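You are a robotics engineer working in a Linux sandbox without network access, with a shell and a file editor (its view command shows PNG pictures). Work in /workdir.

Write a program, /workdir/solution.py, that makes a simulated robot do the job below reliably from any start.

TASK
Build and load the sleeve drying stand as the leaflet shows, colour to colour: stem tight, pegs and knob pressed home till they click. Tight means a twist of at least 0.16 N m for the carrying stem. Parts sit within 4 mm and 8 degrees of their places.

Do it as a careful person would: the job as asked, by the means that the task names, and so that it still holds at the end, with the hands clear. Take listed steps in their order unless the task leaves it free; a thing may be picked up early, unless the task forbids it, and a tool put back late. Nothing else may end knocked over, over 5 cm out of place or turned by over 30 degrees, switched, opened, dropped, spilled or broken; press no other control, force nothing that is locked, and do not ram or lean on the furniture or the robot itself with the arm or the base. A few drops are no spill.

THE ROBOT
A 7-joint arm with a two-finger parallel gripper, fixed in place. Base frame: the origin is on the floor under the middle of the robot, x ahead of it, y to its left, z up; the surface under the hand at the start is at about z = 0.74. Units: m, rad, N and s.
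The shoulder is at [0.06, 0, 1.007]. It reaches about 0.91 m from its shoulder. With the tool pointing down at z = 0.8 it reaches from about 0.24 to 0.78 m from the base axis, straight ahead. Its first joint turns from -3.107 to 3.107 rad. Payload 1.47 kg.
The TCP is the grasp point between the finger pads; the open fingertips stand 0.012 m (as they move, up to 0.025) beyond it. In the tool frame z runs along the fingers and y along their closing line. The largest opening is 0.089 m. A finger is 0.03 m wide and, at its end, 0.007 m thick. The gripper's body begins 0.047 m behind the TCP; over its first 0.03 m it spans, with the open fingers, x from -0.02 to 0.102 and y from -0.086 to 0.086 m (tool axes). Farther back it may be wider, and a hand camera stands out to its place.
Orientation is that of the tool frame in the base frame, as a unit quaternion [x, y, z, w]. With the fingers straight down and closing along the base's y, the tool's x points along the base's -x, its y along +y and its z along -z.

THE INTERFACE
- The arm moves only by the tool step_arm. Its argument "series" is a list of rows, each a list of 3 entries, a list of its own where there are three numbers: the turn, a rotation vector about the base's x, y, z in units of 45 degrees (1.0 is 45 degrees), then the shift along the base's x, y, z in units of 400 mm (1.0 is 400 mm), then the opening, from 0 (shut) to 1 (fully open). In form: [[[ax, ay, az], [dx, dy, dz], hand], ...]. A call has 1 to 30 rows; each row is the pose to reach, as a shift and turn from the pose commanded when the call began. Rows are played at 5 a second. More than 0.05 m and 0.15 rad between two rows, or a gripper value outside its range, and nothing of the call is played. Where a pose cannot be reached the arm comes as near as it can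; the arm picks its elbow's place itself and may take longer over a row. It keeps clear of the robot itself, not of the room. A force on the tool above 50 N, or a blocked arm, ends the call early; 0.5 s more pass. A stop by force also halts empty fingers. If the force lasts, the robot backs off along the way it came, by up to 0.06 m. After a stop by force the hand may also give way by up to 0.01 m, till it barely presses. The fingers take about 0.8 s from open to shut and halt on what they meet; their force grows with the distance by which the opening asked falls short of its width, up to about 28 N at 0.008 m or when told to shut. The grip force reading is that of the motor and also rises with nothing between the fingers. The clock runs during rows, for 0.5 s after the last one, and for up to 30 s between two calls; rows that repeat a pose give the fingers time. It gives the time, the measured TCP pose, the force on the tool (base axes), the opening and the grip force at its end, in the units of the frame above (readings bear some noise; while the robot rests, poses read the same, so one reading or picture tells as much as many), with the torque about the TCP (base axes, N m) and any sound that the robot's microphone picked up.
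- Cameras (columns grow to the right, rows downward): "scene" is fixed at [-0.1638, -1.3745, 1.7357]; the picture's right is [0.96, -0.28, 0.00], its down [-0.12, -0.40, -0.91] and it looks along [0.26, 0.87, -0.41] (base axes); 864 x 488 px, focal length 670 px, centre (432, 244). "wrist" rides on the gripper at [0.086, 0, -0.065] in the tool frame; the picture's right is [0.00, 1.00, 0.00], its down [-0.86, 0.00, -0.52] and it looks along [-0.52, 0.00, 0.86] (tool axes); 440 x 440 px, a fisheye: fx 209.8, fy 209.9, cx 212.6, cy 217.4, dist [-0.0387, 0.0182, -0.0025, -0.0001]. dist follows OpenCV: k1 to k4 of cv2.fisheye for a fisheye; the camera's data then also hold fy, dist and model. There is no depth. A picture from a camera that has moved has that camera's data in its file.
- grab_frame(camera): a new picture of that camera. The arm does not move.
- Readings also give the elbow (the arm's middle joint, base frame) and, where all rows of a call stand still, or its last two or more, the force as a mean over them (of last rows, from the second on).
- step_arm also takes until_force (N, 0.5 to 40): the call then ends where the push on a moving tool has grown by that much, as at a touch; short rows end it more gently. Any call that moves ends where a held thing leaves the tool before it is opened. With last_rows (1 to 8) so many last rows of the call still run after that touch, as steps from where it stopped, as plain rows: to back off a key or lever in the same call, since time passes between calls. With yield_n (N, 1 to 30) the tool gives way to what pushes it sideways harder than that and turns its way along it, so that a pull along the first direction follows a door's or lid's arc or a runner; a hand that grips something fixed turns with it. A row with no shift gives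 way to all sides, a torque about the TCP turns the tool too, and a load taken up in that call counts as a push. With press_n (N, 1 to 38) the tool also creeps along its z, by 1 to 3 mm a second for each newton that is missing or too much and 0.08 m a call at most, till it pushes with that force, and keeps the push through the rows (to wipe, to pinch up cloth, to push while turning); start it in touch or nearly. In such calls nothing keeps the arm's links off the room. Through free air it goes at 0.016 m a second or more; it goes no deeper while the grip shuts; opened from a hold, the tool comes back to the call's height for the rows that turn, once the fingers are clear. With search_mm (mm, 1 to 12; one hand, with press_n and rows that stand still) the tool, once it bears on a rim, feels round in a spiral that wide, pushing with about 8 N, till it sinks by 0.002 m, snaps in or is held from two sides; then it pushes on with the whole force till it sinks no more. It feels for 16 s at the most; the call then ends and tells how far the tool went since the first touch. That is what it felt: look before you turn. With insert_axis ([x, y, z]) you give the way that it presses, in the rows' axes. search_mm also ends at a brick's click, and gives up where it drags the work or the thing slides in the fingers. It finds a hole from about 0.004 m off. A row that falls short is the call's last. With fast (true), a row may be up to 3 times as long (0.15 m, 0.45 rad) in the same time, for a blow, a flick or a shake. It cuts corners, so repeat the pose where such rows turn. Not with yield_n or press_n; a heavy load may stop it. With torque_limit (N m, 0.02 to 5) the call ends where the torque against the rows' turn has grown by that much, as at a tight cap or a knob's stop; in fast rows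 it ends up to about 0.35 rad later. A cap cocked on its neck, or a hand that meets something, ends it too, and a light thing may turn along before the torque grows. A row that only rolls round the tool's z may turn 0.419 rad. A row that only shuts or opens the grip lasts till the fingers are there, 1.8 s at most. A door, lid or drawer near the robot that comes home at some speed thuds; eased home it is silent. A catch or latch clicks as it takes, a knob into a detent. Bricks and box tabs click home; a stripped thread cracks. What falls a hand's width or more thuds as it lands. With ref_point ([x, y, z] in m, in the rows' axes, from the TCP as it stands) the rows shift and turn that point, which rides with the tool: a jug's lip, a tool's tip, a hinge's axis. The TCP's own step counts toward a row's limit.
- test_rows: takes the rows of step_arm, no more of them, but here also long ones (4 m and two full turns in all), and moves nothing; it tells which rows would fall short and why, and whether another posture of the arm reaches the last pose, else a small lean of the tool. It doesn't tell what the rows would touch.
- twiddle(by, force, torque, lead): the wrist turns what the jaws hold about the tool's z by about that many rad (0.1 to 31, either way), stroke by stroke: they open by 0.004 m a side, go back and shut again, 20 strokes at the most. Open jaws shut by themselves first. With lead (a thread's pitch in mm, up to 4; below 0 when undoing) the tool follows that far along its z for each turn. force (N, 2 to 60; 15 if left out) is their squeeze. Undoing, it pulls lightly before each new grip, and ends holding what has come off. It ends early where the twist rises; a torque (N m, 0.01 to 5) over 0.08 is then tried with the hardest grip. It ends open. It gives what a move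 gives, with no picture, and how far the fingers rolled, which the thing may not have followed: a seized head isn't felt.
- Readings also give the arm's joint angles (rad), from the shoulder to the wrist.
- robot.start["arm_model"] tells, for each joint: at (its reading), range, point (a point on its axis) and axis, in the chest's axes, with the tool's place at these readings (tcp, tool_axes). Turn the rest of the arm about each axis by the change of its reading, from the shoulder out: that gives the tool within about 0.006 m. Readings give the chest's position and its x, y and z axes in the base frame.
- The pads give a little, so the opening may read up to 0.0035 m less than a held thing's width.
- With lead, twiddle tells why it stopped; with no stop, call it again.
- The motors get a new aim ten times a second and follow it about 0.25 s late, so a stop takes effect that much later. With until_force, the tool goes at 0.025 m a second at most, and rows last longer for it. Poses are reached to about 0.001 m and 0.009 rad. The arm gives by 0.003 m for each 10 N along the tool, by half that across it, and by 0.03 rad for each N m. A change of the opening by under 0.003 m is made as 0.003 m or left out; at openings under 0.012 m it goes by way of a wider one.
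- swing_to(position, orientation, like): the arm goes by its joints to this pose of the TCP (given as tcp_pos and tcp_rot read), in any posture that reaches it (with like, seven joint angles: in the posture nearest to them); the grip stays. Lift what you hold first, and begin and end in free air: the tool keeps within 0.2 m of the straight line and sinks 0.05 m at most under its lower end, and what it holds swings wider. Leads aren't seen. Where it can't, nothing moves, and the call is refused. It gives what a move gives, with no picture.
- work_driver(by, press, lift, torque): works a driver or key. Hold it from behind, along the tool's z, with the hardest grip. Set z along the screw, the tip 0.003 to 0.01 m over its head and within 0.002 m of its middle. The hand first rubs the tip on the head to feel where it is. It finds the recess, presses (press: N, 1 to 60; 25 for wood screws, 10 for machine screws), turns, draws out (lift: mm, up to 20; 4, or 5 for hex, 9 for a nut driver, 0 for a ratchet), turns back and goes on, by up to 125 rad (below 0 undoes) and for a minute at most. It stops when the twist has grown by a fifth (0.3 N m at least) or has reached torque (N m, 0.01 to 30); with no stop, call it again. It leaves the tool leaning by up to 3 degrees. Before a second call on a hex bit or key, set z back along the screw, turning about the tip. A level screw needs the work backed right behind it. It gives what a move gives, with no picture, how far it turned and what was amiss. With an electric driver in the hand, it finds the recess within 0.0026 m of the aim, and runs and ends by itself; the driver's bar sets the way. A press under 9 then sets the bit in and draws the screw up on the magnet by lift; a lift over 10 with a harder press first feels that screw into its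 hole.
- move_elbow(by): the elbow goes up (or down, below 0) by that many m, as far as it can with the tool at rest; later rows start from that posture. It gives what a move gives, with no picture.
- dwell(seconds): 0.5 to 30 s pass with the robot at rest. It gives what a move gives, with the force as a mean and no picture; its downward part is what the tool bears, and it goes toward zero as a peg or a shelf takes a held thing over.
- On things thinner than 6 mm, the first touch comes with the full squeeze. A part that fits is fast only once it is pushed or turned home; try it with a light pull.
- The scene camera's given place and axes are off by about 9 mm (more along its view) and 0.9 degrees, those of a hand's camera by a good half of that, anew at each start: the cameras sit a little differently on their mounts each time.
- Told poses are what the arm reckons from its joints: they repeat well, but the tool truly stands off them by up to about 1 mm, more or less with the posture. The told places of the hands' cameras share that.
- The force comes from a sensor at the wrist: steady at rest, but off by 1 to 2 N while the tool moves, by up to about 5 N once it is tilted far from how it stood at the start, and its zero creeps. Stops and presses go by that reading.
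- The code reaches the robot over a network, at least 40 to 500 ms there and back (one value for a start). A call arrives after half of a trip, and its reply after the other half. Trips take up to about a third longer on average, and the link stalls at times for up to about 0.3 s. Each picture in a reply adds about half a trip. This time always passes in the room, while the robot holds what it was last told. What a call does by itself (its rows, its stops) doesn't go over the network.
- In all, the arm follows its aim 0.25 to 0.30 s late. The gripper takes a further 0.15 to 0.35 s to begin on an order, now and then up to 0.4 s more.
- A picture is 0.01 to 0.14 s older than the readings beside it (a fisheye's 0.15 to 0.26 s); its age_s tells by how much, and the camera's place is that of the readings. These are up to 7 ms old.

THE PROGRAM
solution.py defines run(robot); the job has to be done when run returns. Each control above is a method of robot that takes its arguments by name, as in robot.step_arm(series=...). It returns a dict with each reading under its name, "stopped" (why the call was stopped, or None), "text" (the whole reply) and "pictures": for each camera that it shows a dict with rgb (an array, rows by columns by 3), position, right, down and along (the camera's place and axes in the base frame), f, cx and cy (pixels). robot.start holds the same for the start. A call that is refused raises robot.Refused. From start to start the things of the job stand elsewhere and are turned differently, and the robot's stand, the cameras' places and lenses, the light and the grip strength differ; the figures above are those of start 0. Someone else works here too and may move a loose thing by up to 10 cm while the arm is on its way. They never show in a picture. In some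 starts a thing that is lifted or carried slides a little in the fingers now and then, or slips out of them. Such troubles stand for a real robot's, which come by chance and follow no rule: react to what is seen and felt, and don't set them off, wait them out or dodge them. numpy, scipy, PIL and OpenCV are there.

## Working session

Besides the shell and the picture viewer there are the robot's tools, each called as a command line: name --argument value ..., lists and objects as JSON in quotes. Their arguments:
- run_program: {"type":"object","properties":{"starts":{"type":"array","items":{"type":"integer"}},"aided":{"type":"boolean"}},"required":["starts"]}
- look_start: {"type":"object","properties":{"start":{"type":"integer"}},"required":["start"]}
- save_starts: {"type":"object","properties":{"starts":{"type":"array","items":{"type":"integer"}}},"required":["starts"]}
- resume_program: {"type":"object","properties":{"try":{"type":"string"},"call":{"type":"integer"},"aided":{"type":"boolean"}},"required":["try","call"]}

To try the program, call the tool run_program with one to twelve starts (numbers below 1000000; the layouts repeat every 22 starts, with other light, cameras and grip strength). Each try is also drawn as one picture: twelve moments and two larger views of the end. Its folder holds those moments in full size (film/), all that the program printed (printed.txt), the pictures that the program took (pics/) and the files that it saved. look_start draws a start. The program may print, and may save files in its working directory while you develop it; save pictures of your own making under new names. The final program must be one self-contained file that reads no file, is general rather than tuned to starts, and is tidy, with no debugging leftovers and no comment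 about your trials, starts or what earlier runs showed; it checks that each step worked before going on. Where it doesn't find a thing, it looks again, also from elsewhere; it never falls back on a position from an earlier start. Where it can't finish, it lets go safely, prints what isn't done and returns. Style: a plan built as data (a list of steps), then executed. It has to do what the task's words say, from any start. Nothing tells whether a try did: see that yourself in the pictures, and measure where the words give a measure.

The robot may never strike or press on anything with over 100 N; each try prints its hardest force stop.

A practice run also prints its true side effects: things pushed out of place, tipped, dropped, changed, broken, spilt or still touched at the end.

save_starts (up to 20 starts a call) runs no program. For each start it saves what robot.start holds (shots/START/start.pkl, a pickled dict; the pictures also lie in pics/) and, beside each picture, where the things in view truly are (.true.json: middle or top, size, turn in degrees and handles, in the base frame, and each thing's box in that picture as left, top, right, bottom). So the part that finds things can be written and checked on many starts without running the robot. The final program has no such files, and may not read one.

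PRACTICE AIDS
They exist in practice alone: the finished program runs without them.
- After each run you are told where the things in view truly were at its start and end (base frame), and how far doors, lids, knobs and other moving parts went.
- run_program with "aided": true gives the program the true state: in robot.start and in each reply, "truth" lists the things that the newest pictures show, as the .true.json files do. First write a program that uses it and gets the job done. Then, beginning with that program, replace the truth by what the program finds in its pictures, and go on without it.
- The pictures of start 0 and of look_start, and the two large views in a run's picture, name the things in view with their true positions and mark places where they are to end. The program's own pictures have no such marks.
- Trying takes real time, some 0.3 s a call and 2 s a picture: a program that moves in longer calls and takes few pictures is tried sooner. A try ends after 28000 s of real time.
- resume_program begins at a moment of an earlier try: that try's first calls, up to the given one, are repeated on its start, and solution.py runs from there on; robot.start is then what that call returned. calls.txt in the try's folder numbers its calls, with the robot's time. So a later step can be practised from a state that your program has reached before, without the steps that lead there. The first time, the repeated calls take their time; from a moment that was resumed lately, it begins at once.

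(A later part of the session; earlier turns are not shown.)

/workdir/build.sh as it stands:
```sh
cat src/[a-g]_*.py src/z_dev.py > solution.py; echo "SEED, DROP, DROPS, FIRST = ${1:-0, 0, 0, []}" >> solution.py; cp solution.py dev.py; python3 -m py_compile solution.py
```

```bash
cd /workdir; cat src/f_plan.py
```

```text
# ------------------------------------------------------------------------------- planning

STAND_OFF = 0.055       # from a grip back to where the camera checks it
HOVER = 0.025           # between a held part and its entry while the camera checks both
BEARINGS = spin(Z, np.arange(24) * 15 * DEG)


def lean_cost(lean):
    return (lean / (25 * DEG)) ** 1.2


def grips(kind):
    """Tool poses in the part's frame, in rows from deep to shallow, and the length that the pads hold."""
    low, high = kind.zone
    heights, sides = (steps(low + 14, high - 14, 18), [0]) if high - low > 30 else ([(low + high) / 2], [0, -8, 8])
    depths = [14, 12, 10, 8, 6, 5, 4, 3.5, 3, 2.5, 2, 1, 0, -2, -4, -6, -8]
    lean, height, side, depth = np.split(grid(np.arange(-12, 12) * 15 * DEG, heights, sides, depths), 4, -1)
    shift = (side * X + depth * Z) * MM - fingertip(kind.width * MM) * Z
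    tools = pose(height * Z * MM, lean * Y) @ POINTING_DOWN @ pose(shift)
    line = apply(inv(tools), np.outer(np.arange(low + 0.25, high, 0.5), Z) * MM)
    behind_tip = fingertip(kind.width * MM) - line[..., 2]
    on_pad = (np.abs(line[..., 0]) < 14.5 * MM) & (behind_tip > 0.5 * MM) & (behind_tip < 36 * MM)
    return tools.reshape(-1, len(depths), 4, 4), on_pad.sum(-1).reshape(-1, len(depths)) * 0.5


def equivalents(kind, frame):
    """The poses in which a part sits as well as in this one."""
    frames = frame @ (BEARINGS[::12] if kind.shape is PLATE else BEARINGS)
    if kind.either_end:
        return np.vstack([frames, frames @ pose(2 * kind.shape.middle, np.pi * X)])
    return frames


@dataclass
class Goal:
    """Where a part is to be let go: its frames there, from how high it comes down, how far it may slide."""
    frames: np.ndarray
    approach: float
    slide: float = 0


class Planner:
    """Chooses grips and ways that the arm can reach and that keep clear of the world."""

    def __init__(self, arm, world):
        self.arm, self.world, self.kinematics = arm, world, arm.kinematics

    def gaps(self, tools, width, solids, load=()):
        points, keep = hand_skin(round(width, 3))
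        points = np.vstack([points, np.reshape(load, (-1, 3))])
        keep, flat = np.pad(keep, (0, len(points) - len(keep))), tools.reshape(-1, 4, 4)
        gaps = [(clearance(solids, apply(chunk, points)) - keep).min(-1) for chunk in batches(flat, 24)]
        return np.concatenate(gaps).reshape(tools.shape[:-2])

    def rate(self, tools, width, solids, ways):
        """The cost of working at each tool pose, with the straight ways to and from it; inf if ruled out."""
        costs = np.full(len(tools), np.inf)
        joints, able = self.kinematics.solve(tools)
        for way in ways:
            further, reached = self.kinematics.solve(pose(way) @ tools, joints)
            able &= reached & (np.abs(further - joints).max(1) < 0.7)
        ground, things = solids[:2], solids[2:]
        points, keep = hand_skin(round(width, 3))
        able &= self.gaps(tools, width, ground) > 0.7 * MM
        able &= clearance(self.world.clutter, apply(tools, points[keep > 3 * MM])).min(1) > 0
        able &= self.kinematics.arm_clearance(solids, joints) > 0
        if able.any():
            passed = [pose(share * way) @ tools for way in ways for share in (0.3, 0.65, 1)]
            gap = np.min([self.gaps(poses[able], width, things) for poses in [tools] + passed], 0)
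            joints = joints[able]
            strain = (np.maximum(np.abs(joints[:, 6]) - 2.2, 0) + 2 * np.maximum(0.9 - joints[:, 3], 0)
                      + 0.05 * np.abs(joints - self.arm.joints).max(1))
            costs[able] = np.where(gap > 1.5 * MM, 4 * np.maximum(1 - gap / 0.014, 0) ** 2 + strain, np.inf)
        return costs

    def placing(self, part, grip, goal):
        """The best (cost, part frame, height over it to let go at) for a part held in this grip."""
        frames = goal.frames[lean_of(goal.frames @ grip) < 95 * DEG]
        best, solids = (np.inf, None, 0), self.world.solids(part)
        for gap in steps(0, goal.slide, 0.012):
            if len(frames) and gap / 0.04 < best[0]:
                tools = pose(gap * Z) @ frames @ grip
                costs = self.rate(tools, (part.kind.width + 8) * MM, solids, [(goal.approach - gap) * Z])
                costs += lean_cost(lean_of(tools)) + gap / 0.04
                if costs.min() < best[0]:
                    best = (costs.min(), frames[costs.argmin()], gap)
        return best

    def picking(self, part, goal, margin):
        """The best (cost, grip) from which the part can be brought to the goal, fingers open by the margin."""
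        kind, solids = part.kind, self.world.solids(part)
        width = kind.width * MM + 2 * margin
        options, held = grips(kind)
        options = BEARINGS[:, None, None] @ options
        tips = np.vstack([tip.skin(0.016) for w in (kind.width * MM, width) for tip in fingers(w)[:2]])
        tips = tips[tips[:, 2] > fingertip(width) - 1 * MM]
        held = np.minimum(held, 26) * (self.gaps(options[0], width, kind.shape.solids) > 0.5 * MM)
        bearing, row = np.nonzero(lean_of(part.frame @ options[:, :, 0]) < 68 * DEG)
        options, held = options[bearing, row], held[row]
        held = held * np.vstack([clearance(solids[:2], apply(part.frame @ chunk, tips)).min(-1) > 1.2 * MM
                                 for chunk in batches(options, 100)])
        options, held = options[np.arange(len(held)), held.argmax(1)], held.max(1)
        options, held = options[held >= 4], held[held >= 4]
        wanted = min(kind.zone[1] - kind.zone[0], 26)
        place_lean = lean_cost(np.arccos((-axis_of(options) @ goal.frames[:, 2, :3].T).max(1).clip(-1, 1)))
        off_middle = np.abs(apply(inv(options), np.mean(kind.zone) * MM * Z[None])[:, 0, 0]) * (wanted < 26)
        own = lean_cost(lean_of(part.frame @ options)) + 3 * (1 - held / wanted) ** 2 + off_middle / 0.02
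        order = np.argsort(own + place_lean)
        best, placed = (np.inf, None), {}
        for chunk in batches(order, 48):
            if not len(chunk) or (own + place_lean)[chunk[0]] > best[0]:
                break
            tools = part.frame @ options[chunk]
            costs = own[chunk] + self.rate(tools, width, solids, [-STAND_OFF * axis_of(tools), 0.04 * Z])
            for k in np.argsort(costs):
                if costs[k] + place_lean[chunk[k]] < best[0]:
                    grip = options[chunk[k]]
                    key = chunk[k] if kind.shape is PLATE else tuple(grip[2].round(4))
                    if key not in placed:
                        placed[key] = self.placing(part, grip, goal)[0]
                    best = min(best, (costs[k] + placed[key], grip), key=lambda pair: pair[0])
        return best

    def resting_goals(self, part):
        """Where a part may be set down: standing, or else lying."""
        spot, shape = self.world.free_spot(part), part.shape
        if shape is not PEG:
            yield Goal(equivalents(part.kind, pose(spot)), HOVER)
        if shape not in (PLATE, COLLAR):
            lying = pose(spot + shape.radius * Z) @ BEARINGS[::6] @ spin(Y, 90 * DEG) @ pose(-shape.middle)
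            yield Goal(np.vstack(lying[:, None] @ BEARINGS), HOVER)

    def from_above(self, point, width, *without):
        """The best upright tool pose with the middle of the fingertips at this point."""
        tools = pose(point + fingertip(width) * Z) @ BEARINGS @ POINTING_DOWN
        costs = self.rate(tools, width + 0.008, self.world.solids(*without), [0.04 * Z])
        if np.isinf(costs.min()):
            raise Trouble("the hand cannot get there from above")
        return tools[costs.argmin()]

    def viewpoint(self, target, bearing, slant, distance, load):
        """A reachable pose in free air, near the one asked for, from which to see the target."""
        turn, back, pull = grid(np.array([0, 25, -25]) * DEG, [0, 0.04, 0.08, 0.14], steps(0, 0.24, 0.03)).reshape(-1, 3).T
        tools = viewpoints(target, bearing + turn, slant + 0 * turn, distance + back)
        tools = pose(pull[:, None] * self.inward(tools)) @ tools
        able = self.kinematics.solve(tools)[1] & (self.gaps(tools, self.arm.width, self.world.airspace(), load) > 0.025)
        costs = np.where(able, 0.2 * np.abs(turn) + back + pull, np.inf)
        return tools[costs.argmin()] if able.any() else None

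    def inward(self, tools):
        return unit((self.kinematics.shoulder - place_of(tools)) * [1, 1, 0])

    def way_up(self, tool, joints, load, extra):
        """Poses that lead from this one straight up into free air, and the joint angles there."""
        tools = pose(np.outer(np.arange(0, 0.4, 0.01), Z)) @ tool
        free = self.gaps(tools, self.arm.width, self.world.airspace(), load) > 0.02
        tools = tools[:free.argmax() + extra + 1]
        solved, reached = self.kinematics.solve(tools, np.tile(joints, (len(tools), 1)))
        if reached[-1]:
            return [tools[-1]], solved[-1]
        drawn_in = pose(np.outer(steps(0.02, 0.2, 0.02), self.inward(tool))) @ tools[-1]
        solved, able = self.kinematics.solve(drawn_in, np.tile(joints, (len(drawn_in), 1)))
        if not able.any():
            raise Trouble("the arm cannot rise far enough there")
        return [tools[max(reached.argmin() - 1, 0)], drawn_in[able.argmax()]], solved[able.argmax()]

    def route(self, goal, load):
        """Straight moves up, the joint angles of a swing through free air, and straight moves down."""
        joints, reached = self.kinematics.solve(goal[None])
        if not reached[0]:
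            raise Trouble("the place is out of reach")
        solids = self.world.airspace()
        for extra in (0, 2, 5, 9, 14):
            up, first = self.way_up(self.arm.tool, self.arm.joints, load, extra)
            down, last = self.way_up(goal, joints[0], load, extra)
            between = np.linspace(first, last, 30)
            if (self.gaps(self.kinematics.forward(between)[0], self.arm.width, solids, load).min() > 0.012
                    and self.kinematics.arm_clearance(solids, between).min() > 0):
                return up, last, down[::-1] + [goal]
        raise Trouble("no free way was found")
```

```bash
cd /workdir; sed -n 1,290p src/g_job.py
```

```text
# ------------------------------------------------------------------------------- the job

@dataclass(frozen=True)
class Step:
    kind: str
    socket: str = None      # the colour of the foot's mark where the part goes; None for the middle
    fastening: str = None

    def __str__(self):
        return self.kind + (f" at the {self.socket} mark" if self.socket else "")


# The leaflet's stages in their order. Within a stage the order is free.
PLAN = [
    [Step("plate")],
    [Step("stem", fastening="screw")],
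    [Step("knob", fastening="press")],
    [Step("peg", colour, "press") for colour in MARK_COLOURS],
    [Step("collar", colour) for colour in MARK_COLOURS],
    [Step("sleeve", colour) for colour in MARK_COLOURS],
]

# Views of the whole bench: the place looked at, from the board's middle; bearing and slant in degrees.
SURVEY = [(0.06, 0.1, 150, 45), (0.06, 0.32, 130, 35), (-0.04, 0.32, 60, 20), (-0.04, 0.1, 70, 40),
          (0.06, -0.1, 30, 10), (-0.04, -0.3, 60, 35), (0.06, -0.36, 130, 20), (0.06, -0.32, 220, 35),
          (-0.04, -0.36, 300, 20), (0.12, -0.08, 220, 35), (-0.04, 0.0, 320, 15), (-0.04, 0.32, 280, 35),
          (0.06, 0.32, 175, 15)]
# Tries at putting a part on: the aim's offset along the tool's x, and the width of the search, in mm.
TRIES = [(0, 2), (0, 4), (-1.5, 5), (1.5, 6), (-3, 0), (3, 0)]
STEM_TORQUE = 0.25


class Worker:
    """Moves about, looks, and handles loose parts."""

    def __init__(self, robot):
        self.arm, self.world, self.lens = Arm(robot), World(), Lens()
        self.planner = Planner(self.arm, self.world)
        self.held = self.in_hand = None     # the part in the fingers, and its frame in the tool's

    # ---- moving

    @property
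    def load(self):
        return () if self.held is None else apply(self.in_hand, self.held.shape.skin(0.009))

    @property
    def held_frame(self):
        return self.arm.tool @ self.in_hand

    def check_hold(self):
        part = self.held
        if part and (self.arm.width < 0.6 * min(part.kind.width, 20) * MM
                     or "left the tool" in str(self.arm.reading["stopped"])):
            self.held, part.frame = None, self.held_frame
            part.lose()
            self.arm.stand(5)
            raise Trouble(f"the {part.name} left the fingers")

    def unhindered(self, stopped):
        self.check_hold()
        if stopped:
            raise Trouble(f"a move was stopped: {stopped}")

    def move(self, goal, tolerance=0.2 * MM):
        for _ in range(2):
            aim = self.arm.aim
            if max(norm(place_of(goal) - place_of(aim)), 0.05 * norm(turn_between(aim, goal))) > tolerance:
                self.unhindered(self.arm.move(goal))

    def feel(self, shift, force, stride=0.004, **options):
        touched = self.arm.feel(shift, force, stride, **options)
        self.check_hold()
        return touched

    def swing(self, goal, joints, halvings=2):
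        try:
            self.unhindered(self.arm.swing(goal, joints))
        except Refusal:
            if not halvings:
                raise
            halfway = (self.arm.joints + joints) / 2
            self.swing(self.arm.kinematics.forward(halfway[None])[0][0], halfway, halvings - 1)
            self.swing(goal, joints, halvings - 1)

    def travel(self, goal):
        tool = self.arm.tool
        if norm((place_of(goal) - place_of(tool))[:2]) < 0.008 and norm(turn_between(tool, goal)) < 6 * DEG:
            return self.move(goal)
        up, joints, down = self.planner.route(goal, self.load)
        for tool in up:
            self.move(tool, 6 * MM)
        self.swing(down[0], joints)
        for tool in down[1:]:
            self.move(tool, 1 * MM)

    # ---- looking

    def look(self):
        picture = self.arm.picture()
        self.check_hold()
        return self.view_of(picture)

    def view_of(self, picture, hide_load=True):
        load = self.held.shape.at(self.in_hand) if self.held and hide_load else []
        return View(picture, self.lens, self.arm.tool, self.arm.width, load)

    def look_from(self, stations, distance):
        """Views from (target, bearing, slant) stations, as far as they can be reached."""
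        views = []
        for target, bearing, slant in stations:
            tool = self.planner.viewpoint(target, bearing * DEG, slant * DEG, distance, self.load)
            if tool is not None:
                self.travel(tool)
                views.append(self.look())
        return views

    def survey(self, board):
        return self.look_from([(place_of(board) + [x, y, 0], bearing, slant) for x, y, bearing, slant in SURVEY], 0.32)

    def look_around(self, spot, distance, turn=0):
        spot = np.r_[spot[:2], min(spot[2], place_of(self.world.board)[2] + 0.05)]
        return self.look_from([(spot, bearing + turn, 30) for bearing in (130, 40, -60, -130)], distance)

    def learn_the_bench(self):
        world = self.world
        views = [self.view_of(self.arm.robot.start["pictures"]["wrist"])]
        board, score = find_board(views)
        if score < 0.42:
            views += self.look_from([(np.array([0.5, y, TABLE_Z]), 180 - 200 * y, 20) for y in (0.3, -0.2)], 0.42)
            board, score = find_board(views)
        views = self.survey(board)
        board, score = find_board(views)
        if score < 0.4:
            raise Trouble("the work board was not found")
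        world.learn_fixtures(views, calibrate(views, board))
        world.find_foot(views)
        world.read_marks(views)
        for part in world.parts:
            world.search(part, views)
        world.note_holders()
        note("bench", place_of(world.foot) / MM, [(p.name, round(float(p.sure), 2)) for p in world.parts if p.sure < 0.65])  # DEV

    def measure_foot(self):
        """Finds the loose foot anew, and returns the views round it."""
        views = self.look_around(place_of(self.world.foot) + 0.03 * Z, 0.25)
        self.world.find_foot(views)
        return views

    def find(self, part):
        """Looks for a part where it was last seen, and then all over the bench."""
        world = self.world
        self.arm.set_opening(FULL_OPENING)
        for turn in (0, 45):
            spot = part.last_seen
            if spot is not None:
                views = self.look_around(spot, 0.3, turn)
                world.notice_changes(views)
                if world.search(part, views, spot, 0.24) and self.study(part):
                    return
            views = self.survey(nudged(world.board, turn * MM * X))
            world.notice_changes(views)
            if world.search(part, views) and self.study(part):
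                return
            part.last_seen = spot
        part.last_seen = None
        raise Trouble(f"the {part.name} was not found")

    def study(self, part):
        """Measures a part from close by; tells whether it is really there."""
        spot = part.last_seen = part.middle
        return self.world.search(part, self.look_around(spot, 0.2, 20), spot, 0.08, least=0.5)

    def find_the_lost(self):
        for part in self.world.parts * 2:
            if part.frame is None and part.last_seen is not None:
                self.find(part)

    def locate(self, part):
        """Makes sure of a part's pose, unless it was plainly seen standing."""
        if part.frame is not None and not part.studied:
            if part.sure < 0.6 or axis_of(part.frame)[2] < (0.999 if part.shape is PLATE else 0.99999):
                self.study(part)
        if part.frame is None:
            self.find(part)

    # ---- handling

    def try_pick(self, part, goal):
        """Picks the part up in a grip that suits the goal; tells whether there is such a grip."""
        for margin in (6 * MM, 3.5 * MM):
            cost, grip = self.planner.picking(part, goal, margin)
            if np.isfinite(cost):
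                note("grip", part.name, "cost %.1f" % cost, "margin", margin, "leans", lean_of(part.frame @ grip) / DEG, lean_of(grip) / DEG)  # DEV
                self.pick(part, grip, margin)
                return True
        return False

    def pick(self, part, grip, margin):
        arm, world, before = self.arm, self.world, part.frame
        arm.set_opening(part.kind.width * MM + 2 * margin)
        self.travel(before @ grip @ pose(-STAND_OFF * Z))
        view, tilt = self.look(), 0.3 if axis_of(before)[2] > 0.99999 else 1
        frame, sure = world.judge(part, [view], before, (1.5, 1.5, 0.3, tilt, tilt, 2), (5, 3, 2, 1.5, 1.5))
        note("pick", part.name, "sure %.2f" % sure, (place_of(frame) - place_of(before)) / MM)  # DEV
        if sure < 0.6 * part.sure or norm(place_of(frame) - place_of(before)) > 4 * MM:
            part.lose()
            raise Trouble(f"the {part.name} is not where it was")
        part.frame, tool = frame, frame @ grip
        if any(norm(other.last_seen - part.middle) < 0.2 for other in world.notice_changes([view], part)):
            raise Trouble(f"something near the {part.name} has moved")
        self.move(tool @ pose(-STAND_OFF * Z), 1 * MM)
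        if self.feel(place_of(tool) - place_of(arm.aim), 4) and norm(place_of(tool) - place_of(arm.tool)) > 3 * MM:
            note("  met", (place_of(arm.tool) - place_of(tool)) / MM, arm.reading["stopped"][:40])  # DEV
            part.lose()
            self.move(tool @ pose(-STAND_OFF * Z))
            raise Trouble(f"the fingers met something on the way to the {part.name}")
        arm.set_opening(0)
        note("  held %.1f" % (arm.width / MM), (place_of(arm.tool) - place_of(tool)) / MM, arm.reading["contact_force"])  # DEV
        if abs(arm.width / MM - part.kind.width + 1) > 4:
            part.lose()
            self.let_go()
            raise Trouble(f"the fingers did not close on the {part.name} as expected")
        self.held, self.in_hand = part, centred(part, inv(arm.tool) @ frame)
        part.frame = part.last_seen = None

    def let_go(self):
        """Opens the fingers a little and draws the hand up."""
        if self.held:
            self.held.frame, self.held = self.held_frame, None
        self.arm.set_opening(self.arm.width + 9 * MM)
        self.move(nudged(self.arm.aim, STAND_OFF * Z), 5 * MM)

    def set_down(self):
        """Sets the held part down on a free spot, in a pose of rest if the grip allows one."""
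        part = self.held
        for goal in self.planner.resting_goals(part):
            cost, frame, _ = self.planner.placing(part, inv(self.in_hand), goal)
            if np.isfinite(cost):
                self.travel(nudged(frame, HOVER * Z) @ inv(self.in_hand))
                break
        else:
            self.travel(self.planner.from_above(self.world.free_spot(part) + 0.13 * Z, self.arm.width))
        for _ in range(4):
            if self.feel(-0.1 * Z, 3):
                break
        self.let_go()
        part.lose()
        note("set down", part.name, part.last_seen / MM)  # DEV

    def move_aside(self, part):
        """Carries a part to a free spot; tells whether it could be taken hold of."""
        self.locate(part)
        if any(self.try_pick(part, goal) for goal in self.planner.resting_goals(part)):
            self.set_down()
            return True
        return False

    def make_room(self, part):
        """Moves aside the nearest loose part that may be in the hand's way."""
        others = [other for other in self.world.parts if other is not part and other.frame is not None
                  and not other.mounted and norm((other.middle - part.middle)[:2]) < 0.13]
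        return any(self.move_aside(other) for other in sorted(others, key=lambda other: norm(other.middle - part.middle)))

    def fetch(self, part, goal):
        """Takes hold of the part for the goal, turning it over or freeing it first if need be."""
        for _ in range(4):
            if self.try_pick(part, goal):
                return
            if not (self.move_aside(part) or self.make_room(part)):
                break
            self.find_the_lost()
        raise Trouble(f"no way was found to take hold of the {part.name}")


def centred(part, frame):
    """A part's frame in the tool's, with its axis brought midway between the pads."""
    middle = apply(frame, part.shape.middle[None])[0]
    flat = unit(axis_of(frame) * [1, 0, 1])
    turn = unit(np.cross(axis_of(frame), flat)) * angle_between(axis_of(frame), flat)
    return pose(middle * [1, 0, 1], turn) @ pose(-middle) @ frame


class Job(Worker):
    """Puts the parts on the stand."""

    def __init__(self, robot):
        super().__init__(robot)
        self.placed = {}        # the part that sits at each step's seat
```

```bash
cd /workdir; sed -n 290,600p src/g_job.py; cat src/z_dev.py
```

```text
    def seat(self, step, height=None):
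        height = KINDS[step.kind].seat if height is None else height
        return self.world.foot @ pose(np.r_[self.world.sockets.get(step.socket, (0, 0)), height] * MM)

    def goal(self, step):
        kind = KINDS[step.kind]
        return Goal(equivalents(kind, self.seat(step, kind.rest)), (kind.entry - kind.rest) * MM + HOVER, kind.slide * MM)

    def lower_end(self, part, frame):
        return min(apply(frame, np.outer([0, 2], part.shape.middle)), key=lambda end: end[2])

    def off_seat(self, step, part, frame):
        """How far the part is from its seat: sideways, in height, and in tilt."""
        middle = apply(frame, part.shape.middle[None])[0] - place_of(self.seat(step)) - part.shape.middle
        upright = abs(axis_of(frame)[2]) if part.kind.either_end else axis_of(frame)[2]
        return norm(middle[:2]), middle[2], np.arccos(min(upright, 1))

    def on_seat(self, step, part, frame, rise=3 * MM):
        sideways, height, tilt = self.off_seat(step, part, frame)
        return sideways < 3.8 * MM and -3 * MM < height < rise and tilt < 6 * DEG

    # ---- putting on

    def aim(self, step, height_known):
        """Brings the held part over its seat and looks at both.

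        Returns its frame at rest there, how far over that it is let go, and the place where it enters.
        """
        part, world, measured = self.held, self.world, False
        for _ in range(4):
            goal = self.goal(step)
            cost, frame, gap = self.planner.placing(part, inv(self.in_hand), goal)
            if np.isinf(cost):
                raise Trouble(f"the {part.name} cannot be put on in this grip")
            self.travel(nudged(frame, goal.approach * Z) @ inv(self.in_hand))
            picture, expected = self.look().picture, self.held_frame
            seen = in_fingers(part, self.view_of(picture, hide_load=False), expected, height_known)
            self.in_hand, view = inv(self.arm.tool) @ seen, self.view_of(picture)
            slid = self.lower_end(part, seen) - self.lower_end(part, expected)
            note("  slid", slid @ view.tool[:3, :3] / MM, turn_between(expected, seen) @ view.tool[:3, :3] / DEG, truth_of(part, seen))  # DEV
            correction = world.seat_in_view(view, self.seat(step), trust=measured)
            if correction is None:
                measured = bool(self.measure_foot())
            elif norm(turn_between(expected, seen)) < 5 * DEG:
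                frame = correction @ frame
                entry = self.lower_end(part, frame) + (part.kind.entry - part.kind.rest) * MM * Z
                if part.shape is PEG:
                    plate = world.plate_on_stud([view], correction @ world.foot)
                    holes = apply(plate, np.c_[SOCKETS, [4] * 4] * MM)
                    hole = holes[norm(holes - entry, axis=1).argmin()]
                    note("  hole", (hole - entry) / MM, turn_between(world.foot, plate)[2] / DEG)  # DEV
                    entry += (hole - entry) * max(0, 1 - 0.5 * MM / norm(hole - entry))
                return frame, gap, entry
        raise Trouble(f"the {part.name} could not be lined up with its seat")

    def line_up(self, point):
        """Shifts the held part's lower end over the point, at its height."""
        miss = (point - self.lower_end(self.held, self.arm.aim @ self.in_hand)) * [1, 1, 0]
        if norm(miss) > 0.2 * MM:
            self.unhindered(self.arm.move(nudged(self.arm.aim, miss), 0.002))

    def sink_to(self, level, stride=0.004):
        """Lowers the held part's lower end to that level; tells whether it got there without a touch."""
        return not self.feel((level - self.lower_end(self.held, self.held_frame)[2]) * Z, 3.5, stride)

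    def enter(self, entry, rest, level):
        """Lowers the held part through the entry towards the level over its rest, till it touches.

        A peg that enters the plate beside its socket turns the plate back on its way.
        """
        if not self.sink_to(entry[2] + 0.007):
            return
        aside = norm((entry - rest)[:2]) > 0.6 * MM and self.held.shape is PEG
        free = self.sink_to(entry[2] - (0.003 if aside else 0.006), 0.0015)
        if aside and self.lower_end(self.held, self.held_frame)[2] < entry[2] - 1.5 * MM:
            stud = place_of(self.world.foot)
            for share in steps(0, 1, 0.01 / norm((entry - rest)[:2]))[1:]:
                ray = (entry + share * (rest - entry) - stud) * [1, 1, 0]
                self.line_up(stud + unit(ray) * norm((rest - stud)[:2]))
            free = True
        if free:
            self.sink_to(level)

    def put_on(self, step):
        """Lowers the held part onto its seat; after a miss it looks again, and then feels for the opening."""
        part, kind, arm = self.held, self.held.kind, self.arm
        depth = (kind.entry - kind.rest) * MM
        enough = depth - 0.02 if kind.slide else min(depth / 2, 6.5 * MM)
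        rim_turns = part.shape is PEG and not any(other.kind == "peg" for other in self.placed)
        arm.clicked = False
        for count, (offset, search) in enumerate(TRIES):
            frame, gap, entry = self.aim(step, height_known=count > 0)
            rest = self.lower_end(part, frame)

            def height():
                return (self.lower_end(part, self.held_frame) - rest)[2]

            offset = offset * MM * unit(np.cross(arm.tool[:3, 1], Z))
            level = rest[2] + (gap or -0.005)
            self.move(nudged(frame, entry - rest + offset + HOVER * Z) @ inv(self.in_hand))
            self.enter(entry + offset, rest + offset, level)
            note("  put", kind.name, "h %.1f" % (height() / MM), "depth %.0f gap %.0f" % (depth / MM, gap / MM), (self.lower_end(part, self.held_frame) - rest)[:2] / MM, truth_of(part, self.held_frame))  # DEV
            if height() < enough:
                return
            inside = depth - 0.015 < height() < depth - 2.5 * MM and part.shape is PEG or height() < depth - 0.008
            if not inside:
                rim = np.clip(height(), depth - 2 * MM, depth + 0.5 * MM)
                self.in_hand = inv(arm.tool) @ nudged(self.held_frame, (rim - height()) * Z)
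            for width in [2] if inside else [search, 2] if search and not rim_turns else []:
                stopped = arm.stand(5, press_n=8, search_mm=width, insert_axis=[0, 0, -1])
                self.check_hold()
                note("  search", width, "h %.1f" % (height() / MM), (self.lower_end(part, self.held_frame) - rest)[:2] / MM, str(stopped)[:60])  # DEV
                if height() < enough or (stopped and part.shape in (STEM, KNOB) and "two sides" in stopped):
                    return
                if height() > depth - 2 * MM:
                    break
            self.move(nudged(arm.aim, (depth + HOVER - height()) * Z))
        raise Trouble(f"the {part.name} did not go onto its seat")

    # ---- fastening

    def push_down(self, force):
        """Pushes down and yields sideways; the aim slants inward, since the arm gives outward under the load."""
        start = self.arm.tool
        self.feel((0.37 * self.planner.inward(start) - Z) * (force / 1400 + 0.008), force, 0.002, yield_n=3)
        note("  push", force, self.arm.clicked, (place_of(self.arm.tool) - place_of(start)) / MM)  # DEV

    def press(self, step, part):
        """Presses a peg or the knob till it clicks: in the grip first, then harder with the shut fingertips."""
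        arm = self.arm
        if self.held:
            if lean_of(arm.tool) < 20 * DEG and not arm.clicked:
                self.push_down(26)
            part.fast = arm.clicked
            self.let_go()
        for force in (36, 40):
            if not part.fast:
                top = apply(self.seat(step, part.kind.rest), 2 * part.shape.middle[None])[0]
                tool = self.planner.from_above(top, 0, part)
                self.travel(nudged(tool, 0.03 * Z))
                arm.set_opening(0)
                self.move(nudged(tool, 0.02 * Z), 1 * MM)
                arm.clicked = False
                if not self.feel(-0.025 * Z, 3) or place_of(arm.tool)[2] > place_of(tool)[2] + 4 * MM:
                    self.let_go()
                    raise Trouble(f"the {part.name} is not ready to be pressed")
                self.push_down(force)
                part.fast = arm.clicked
                self.let_go()
        if not part.fast:
            raise Trouble(f"the {part.name} did not click")

    def screw(self, step, part):
        """Screws the stem down till it is tight; if it seizes at once, it is cocked and is undone again."""
        arm = self.arm
        if self.held and max(lean_of(arm.tool) / (2 * DEG), abs(self.in_hand[0, 3]) / (4 * MM)) > 1:
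            self.let_go()
        if not self.held:
            tool = self.planner.from_above(place_of(self.seat(step, part.kind.rest + 74)), 0.027, part)
            arm.set_opening(0.04)
            self.travel(nudged(tool, STAND_OFF * Z))
            self.move(nudged(tool, STAND_OFF * Z), 1 * MM)
            self.feel(place_of(tool) - place_of(arm.aim), 4)
        self.held, part.frame = None, self.seat(step)
        for _ in range(8):
            stopped = arm.call("twiddle", by=12, force=20, torque=STEM_TORQUE, lead=1.25)
            part.turned += arm.reading.get("fingers rolled", 0)
            note("  twiddle", part.turned, place_of(arm.tool) / MM, stopped)  # DEV
            if "torque asked" in str(stopped):
                part.fast = part.turned > 12
                if part.fast:
                    break
                arm.call("twiddle", by=-part.turned - 3, force=40, lead=-1.25)
                part.turned = 0
            elif part.turned > 60:
                break
        self.let_go()
        if not part.fast:
            raise Trouble("the stem did not get tight")

    # ---- checking

    def seated(self, step, part, views):
        seat = self.world.plate_on_stud(views, self.world.foot) if part.shape is PLATE else self.seat(step)
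        frame, sure = self.world.judge(part, views, seat, (1, 1, 1, 1, 1, 1), (4, 3, 2, 1.5))
        note("  seated?", part.name, "sure %.2f" % sure, (place_of(frame) - place_of(seat)) / MM, turn_between(self.seat(step), frame) / DEG, truth_of(part, frame))  # DEV
        part.frame = self.seat(step)
        return (sure > 0.45 and self.on_seat(step, part, frame, (3 + (not part.fast) * (part.kind.rest - part.kind.seat)) * MM)
                and (part.shape is not PLATE or norm(turn_between(part.frame, frame)) < 5 * DEG))

    def check(self, step, views):
        """Makes sure that the step's part sits in its place; if these views leave doubt, from more sides."""
        part = self.placed[step]
        if not (self.seated(step, part, views) or self.seated(step, part, self.measure_foot())):
            del self.placed[step]
            part.mounted = part.fast = False
            part.lose()
            raise Trouble(f"the {part.name} is not on its seat")

    # ---- the steps

    def part_for(self, step):
        free = [part for part in self.world.parts if part.kind.name == step.kind and not part.mounted
                and (part.colour == step.socket or part.colour not in MARK_COLOURS)]
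        return min(free, key=lambda part: np.inf if part.frame is None else norm(part.middle - place_of(self.seat(step))))

    def clear_the_stand(self, wanted):
        """Takes stray parts off the foot."""
        for part in self.world.parts:
            if part is not wanted and not part.mounted and part.frame is not None:
                if (np.abs(apply(inv(self.world.foot), part.middle[None])[0, :2]) < (0.072, 0.1)).all():
                    self.move_aside(part)
                    self.find_the_lost()

    def attempt(self, step):
        if step not in self.placed:
            self.find_the_lost()
            part = self.part_for(step)
            self.clear_the_stand(part)
            self.locate(part)
            if part.shape is PLATE or not self.on_seat(step, part, part.frame, (3 + part.kind.rest - part.kind.seat) * MM):
                self.fetch(part, self.goal(step))
                self.put_on(step)
            self.placed[step], part.mounted = part, True
        part = self.placed[step]
        try:
            if step.fastening:
                getattr(self, step.fastening)(step, part)
        finally:
            if self.held:
                self.let_go()
            self.check(step, [self.look()])

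    def perform(self, step):
        """Attempts a step a few times; tells whether it is done."""
        for count in range(3):
            try:
                if self.held:
                    self.set_down()
                if count:
                    self.measure_foot()
                self.attempt(step)
                note("done", step, self.arm.reading["time"])  # DEV
                return True
            except Trouble as trouble:
                print(f"{step}: {trouble}")
        return False

    def execute(self, plan):
        """Works through the stages; returns the steps that are not done."""
        for number, stage in enumerate(plan):
            left = [step for step in stage if step not in self.placed]
            for _ in range(3):
                left = [step for step in left if not self.perform(step)]
            if left:
                return left + sum(plan[number + 1:], [])
        return []

    def inspect(self):
        """Looks the stand over from all sides; tells whether all that shows is still in its place."""
        views = self.look_around(place_of(self.world.foot) + 0.05 * Z, 0.28)
        try:
            for step in list(self.placed):
                if step.kind in ("knob", "sleeve"):
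                    self.check(step, views)
        except Trouble as trouble:
            print(trouble)
            return False
        return True


def run(robot):
    job = Job(robot)
    left = sum(PLAN, [])
    try:
        job.learn_the_bench()
        for _ in range(2):
            left = job.execute(PLAN)
            if left or job.inspect():
                break
        if job.held:
            job.set_down()
    except Trouble as trouble:
        print(trouble)
    print("Not done: " + ", ".join(map(str, left)) if left else "The stand is built and loaded.")


TRUTH = []
def note(*a):
    print(*[np.round(x, 1 if np.abs(x).max() > 1.01 else 2).tolist() if isinstance(x, (np.ndarray, np.floating)) else x for x in a], flush=True)


def truth_of(part, frame=None):
    frame = part.frame if frame is None else frame
    m = apply(frame, part.shape.middle[None])[0]
    c = [t for t in TRUTH if part.kind.name in t['name'] and (part.colour not in MARK_COLOURS or part.colour in t['name'])]
    if not c: return ''
    t = min(c, key=lambda t: norm(t['centre'] - m))
    return 'T%s t%d' % (((t['centre'] - m) / MM).round().astype(int).tolist(), t.get('tilt', -1))


_run = run
def run(robot):
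    import pickle, traceback, os, re, time, resource
    strip = lambda o: dict(o, pictures={k: dict(v, rgb=cv2.imencode('.png', v['rgb'])[1]) for k, v in (o.get('pictures') or {}).items() if k == 'wrist'})
    out = open('log.pkl', 'wb'); count = [0]
    def keep(*row): pickle.dump(row, out); out.flush(); count[0] += row[0] != 'start'
    keep('start', {}, strip(robot.start))
    rng = np.random.default_rng(int(robot.start['pictures']['wrist']['rgb'].sum()) + SEED) if robot.start.get('pictures') else None
    jobs = []; init = Job.__init__
    def spy_init(s, r): init(s, r); jobs.append(s)
    Job.__init__ = spy_init
    if SEED == 99:
        goal, seated = Job.goal, Job.seated; twist = rng.choice([-12, -7, -3, 3, 7, 12]) * DEG
        def g(s, step):
            o = goal(s, step)
            if step.kind == 'plate': o.frames = o.frames @ spin(Z, twist)
            return o
        Job.goal = g; Job.seated = lambda s, step, part, views: seated(s, step, part, views) or step.kind == 'plate'
        PLAN[1:] = [PLAN[3][:2]]
    first = rng.choice(FIRST) if FIRST else 0
    state = dict(held=None, left=None, drops=0, kinds=set())
    class Spy:
        start = robot.start; Refused = robot.Refused
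        def __getattr__(s, name):
            def f(**kw):
                J = jobs[0]; drop = False
                if count[0] > 650 + 130 * max(3, DROPS): raise KeyError('too long')
                if J.held is not state['held']:
                    state.update(held=J.held, left=None)
                    if J.held and len(J.placed) >= first and rng.random() < DROP and state['drops'] < DROPS: state['left'] = rng.integers(1, 6)
                try: o = getattr(robot, name)(**kw)
                except robot.Refused as e:
                    keep(name, kw, str(e)); raise
                if state['left'] is not None and name in ('step_arm', 'swing_to') and not o['stopped'] and not J.held.mounted:
                    state['left'] -= 1
                    if state['left'] == 0:
                        state['left'] = None; state['drops'] += 1; w = min(1, (o['grip_width'] + 0.012) / 0.0889)
                        v = rng.normal(size=3) * [1, 1, 0] * (0.011 if o['tcp_pos'][2] > 0.96 else 0.0007) / 0.4; v = v.clip(-0.07, 0.07)
                        robot.step_arm(series=[[[0, 0, 0], (v * k).tolist(), w] for k in (1, 2, 3, 4)])
                        o = dict(robot.step_arm(series=[[[0, 0, 0], [0, 0, 0.0], w]] * 3), stopped='the held thing left the tool')
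                        print('   [INJECTED drop of %s at %s]' % (J.held.name, o['tcp_pos']))
                keep(name, kw, strip(o))
                if o.get('truth'): TRUTH[:] = o['truth']
                if o.get('heard') and 'snap' not in str(o['heard']): print('   [call %d heard %s]' % (count[0], o['heard']))
                return o
            return f
    global note
    plain = note
    note = lambda *a: plain('%4d' % count[0], *a)
    import sys, io
    real = sys.stdout; sys.stdout = open('notes.txt', 'w', buffering=1)
    try: _run(Spy())
    except Exception: traceback.print_exc(file=sys.stdout)
    finally:
        u = resource.getrusage(0); print('cpu %.0f s, %.0f MB' % (u.ru_utime, u.ru_maxrss / 1e3))
        sys.stdout.close(); sys.stdout = real; print(''.join(open('notes.txt').readlines()[-2:-1])[:150])
```

```bash
cd /workdir; sh build.sh "1, 0.5, 3, [0,1,3,5,7,11]"; tail -1 solution.py; cat nt.sh ev.sh
```

```text
SEED, DROP, DROPS, FIRST = 1, 0.5, 3, [0,1,3,5,7,11]
# usage: nt.sh run [from] [to]  : condensed notes
awk -v a=${2:-0} -v b=${3:-99999} '{if ($1+0>0) n=$1+0; if (n>=a && n<=b) print}' runs/$1/notes.txt | sed 's/, /,/g; s/  */ /g' | cut -c1-${W:-150}
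# unusual events only
for r in "$@"; do echo "== $r"; grep -vE "^ *[0-9]+ +(bench|grip|pick|held|slid|foot|post|hole|put|push|seated\?|done|twiddle)" $r/notes.txt | sed 's/, /,/g; s/  */ /g' | cut -c1-${W:-130} | head -${N:-14}; done
```

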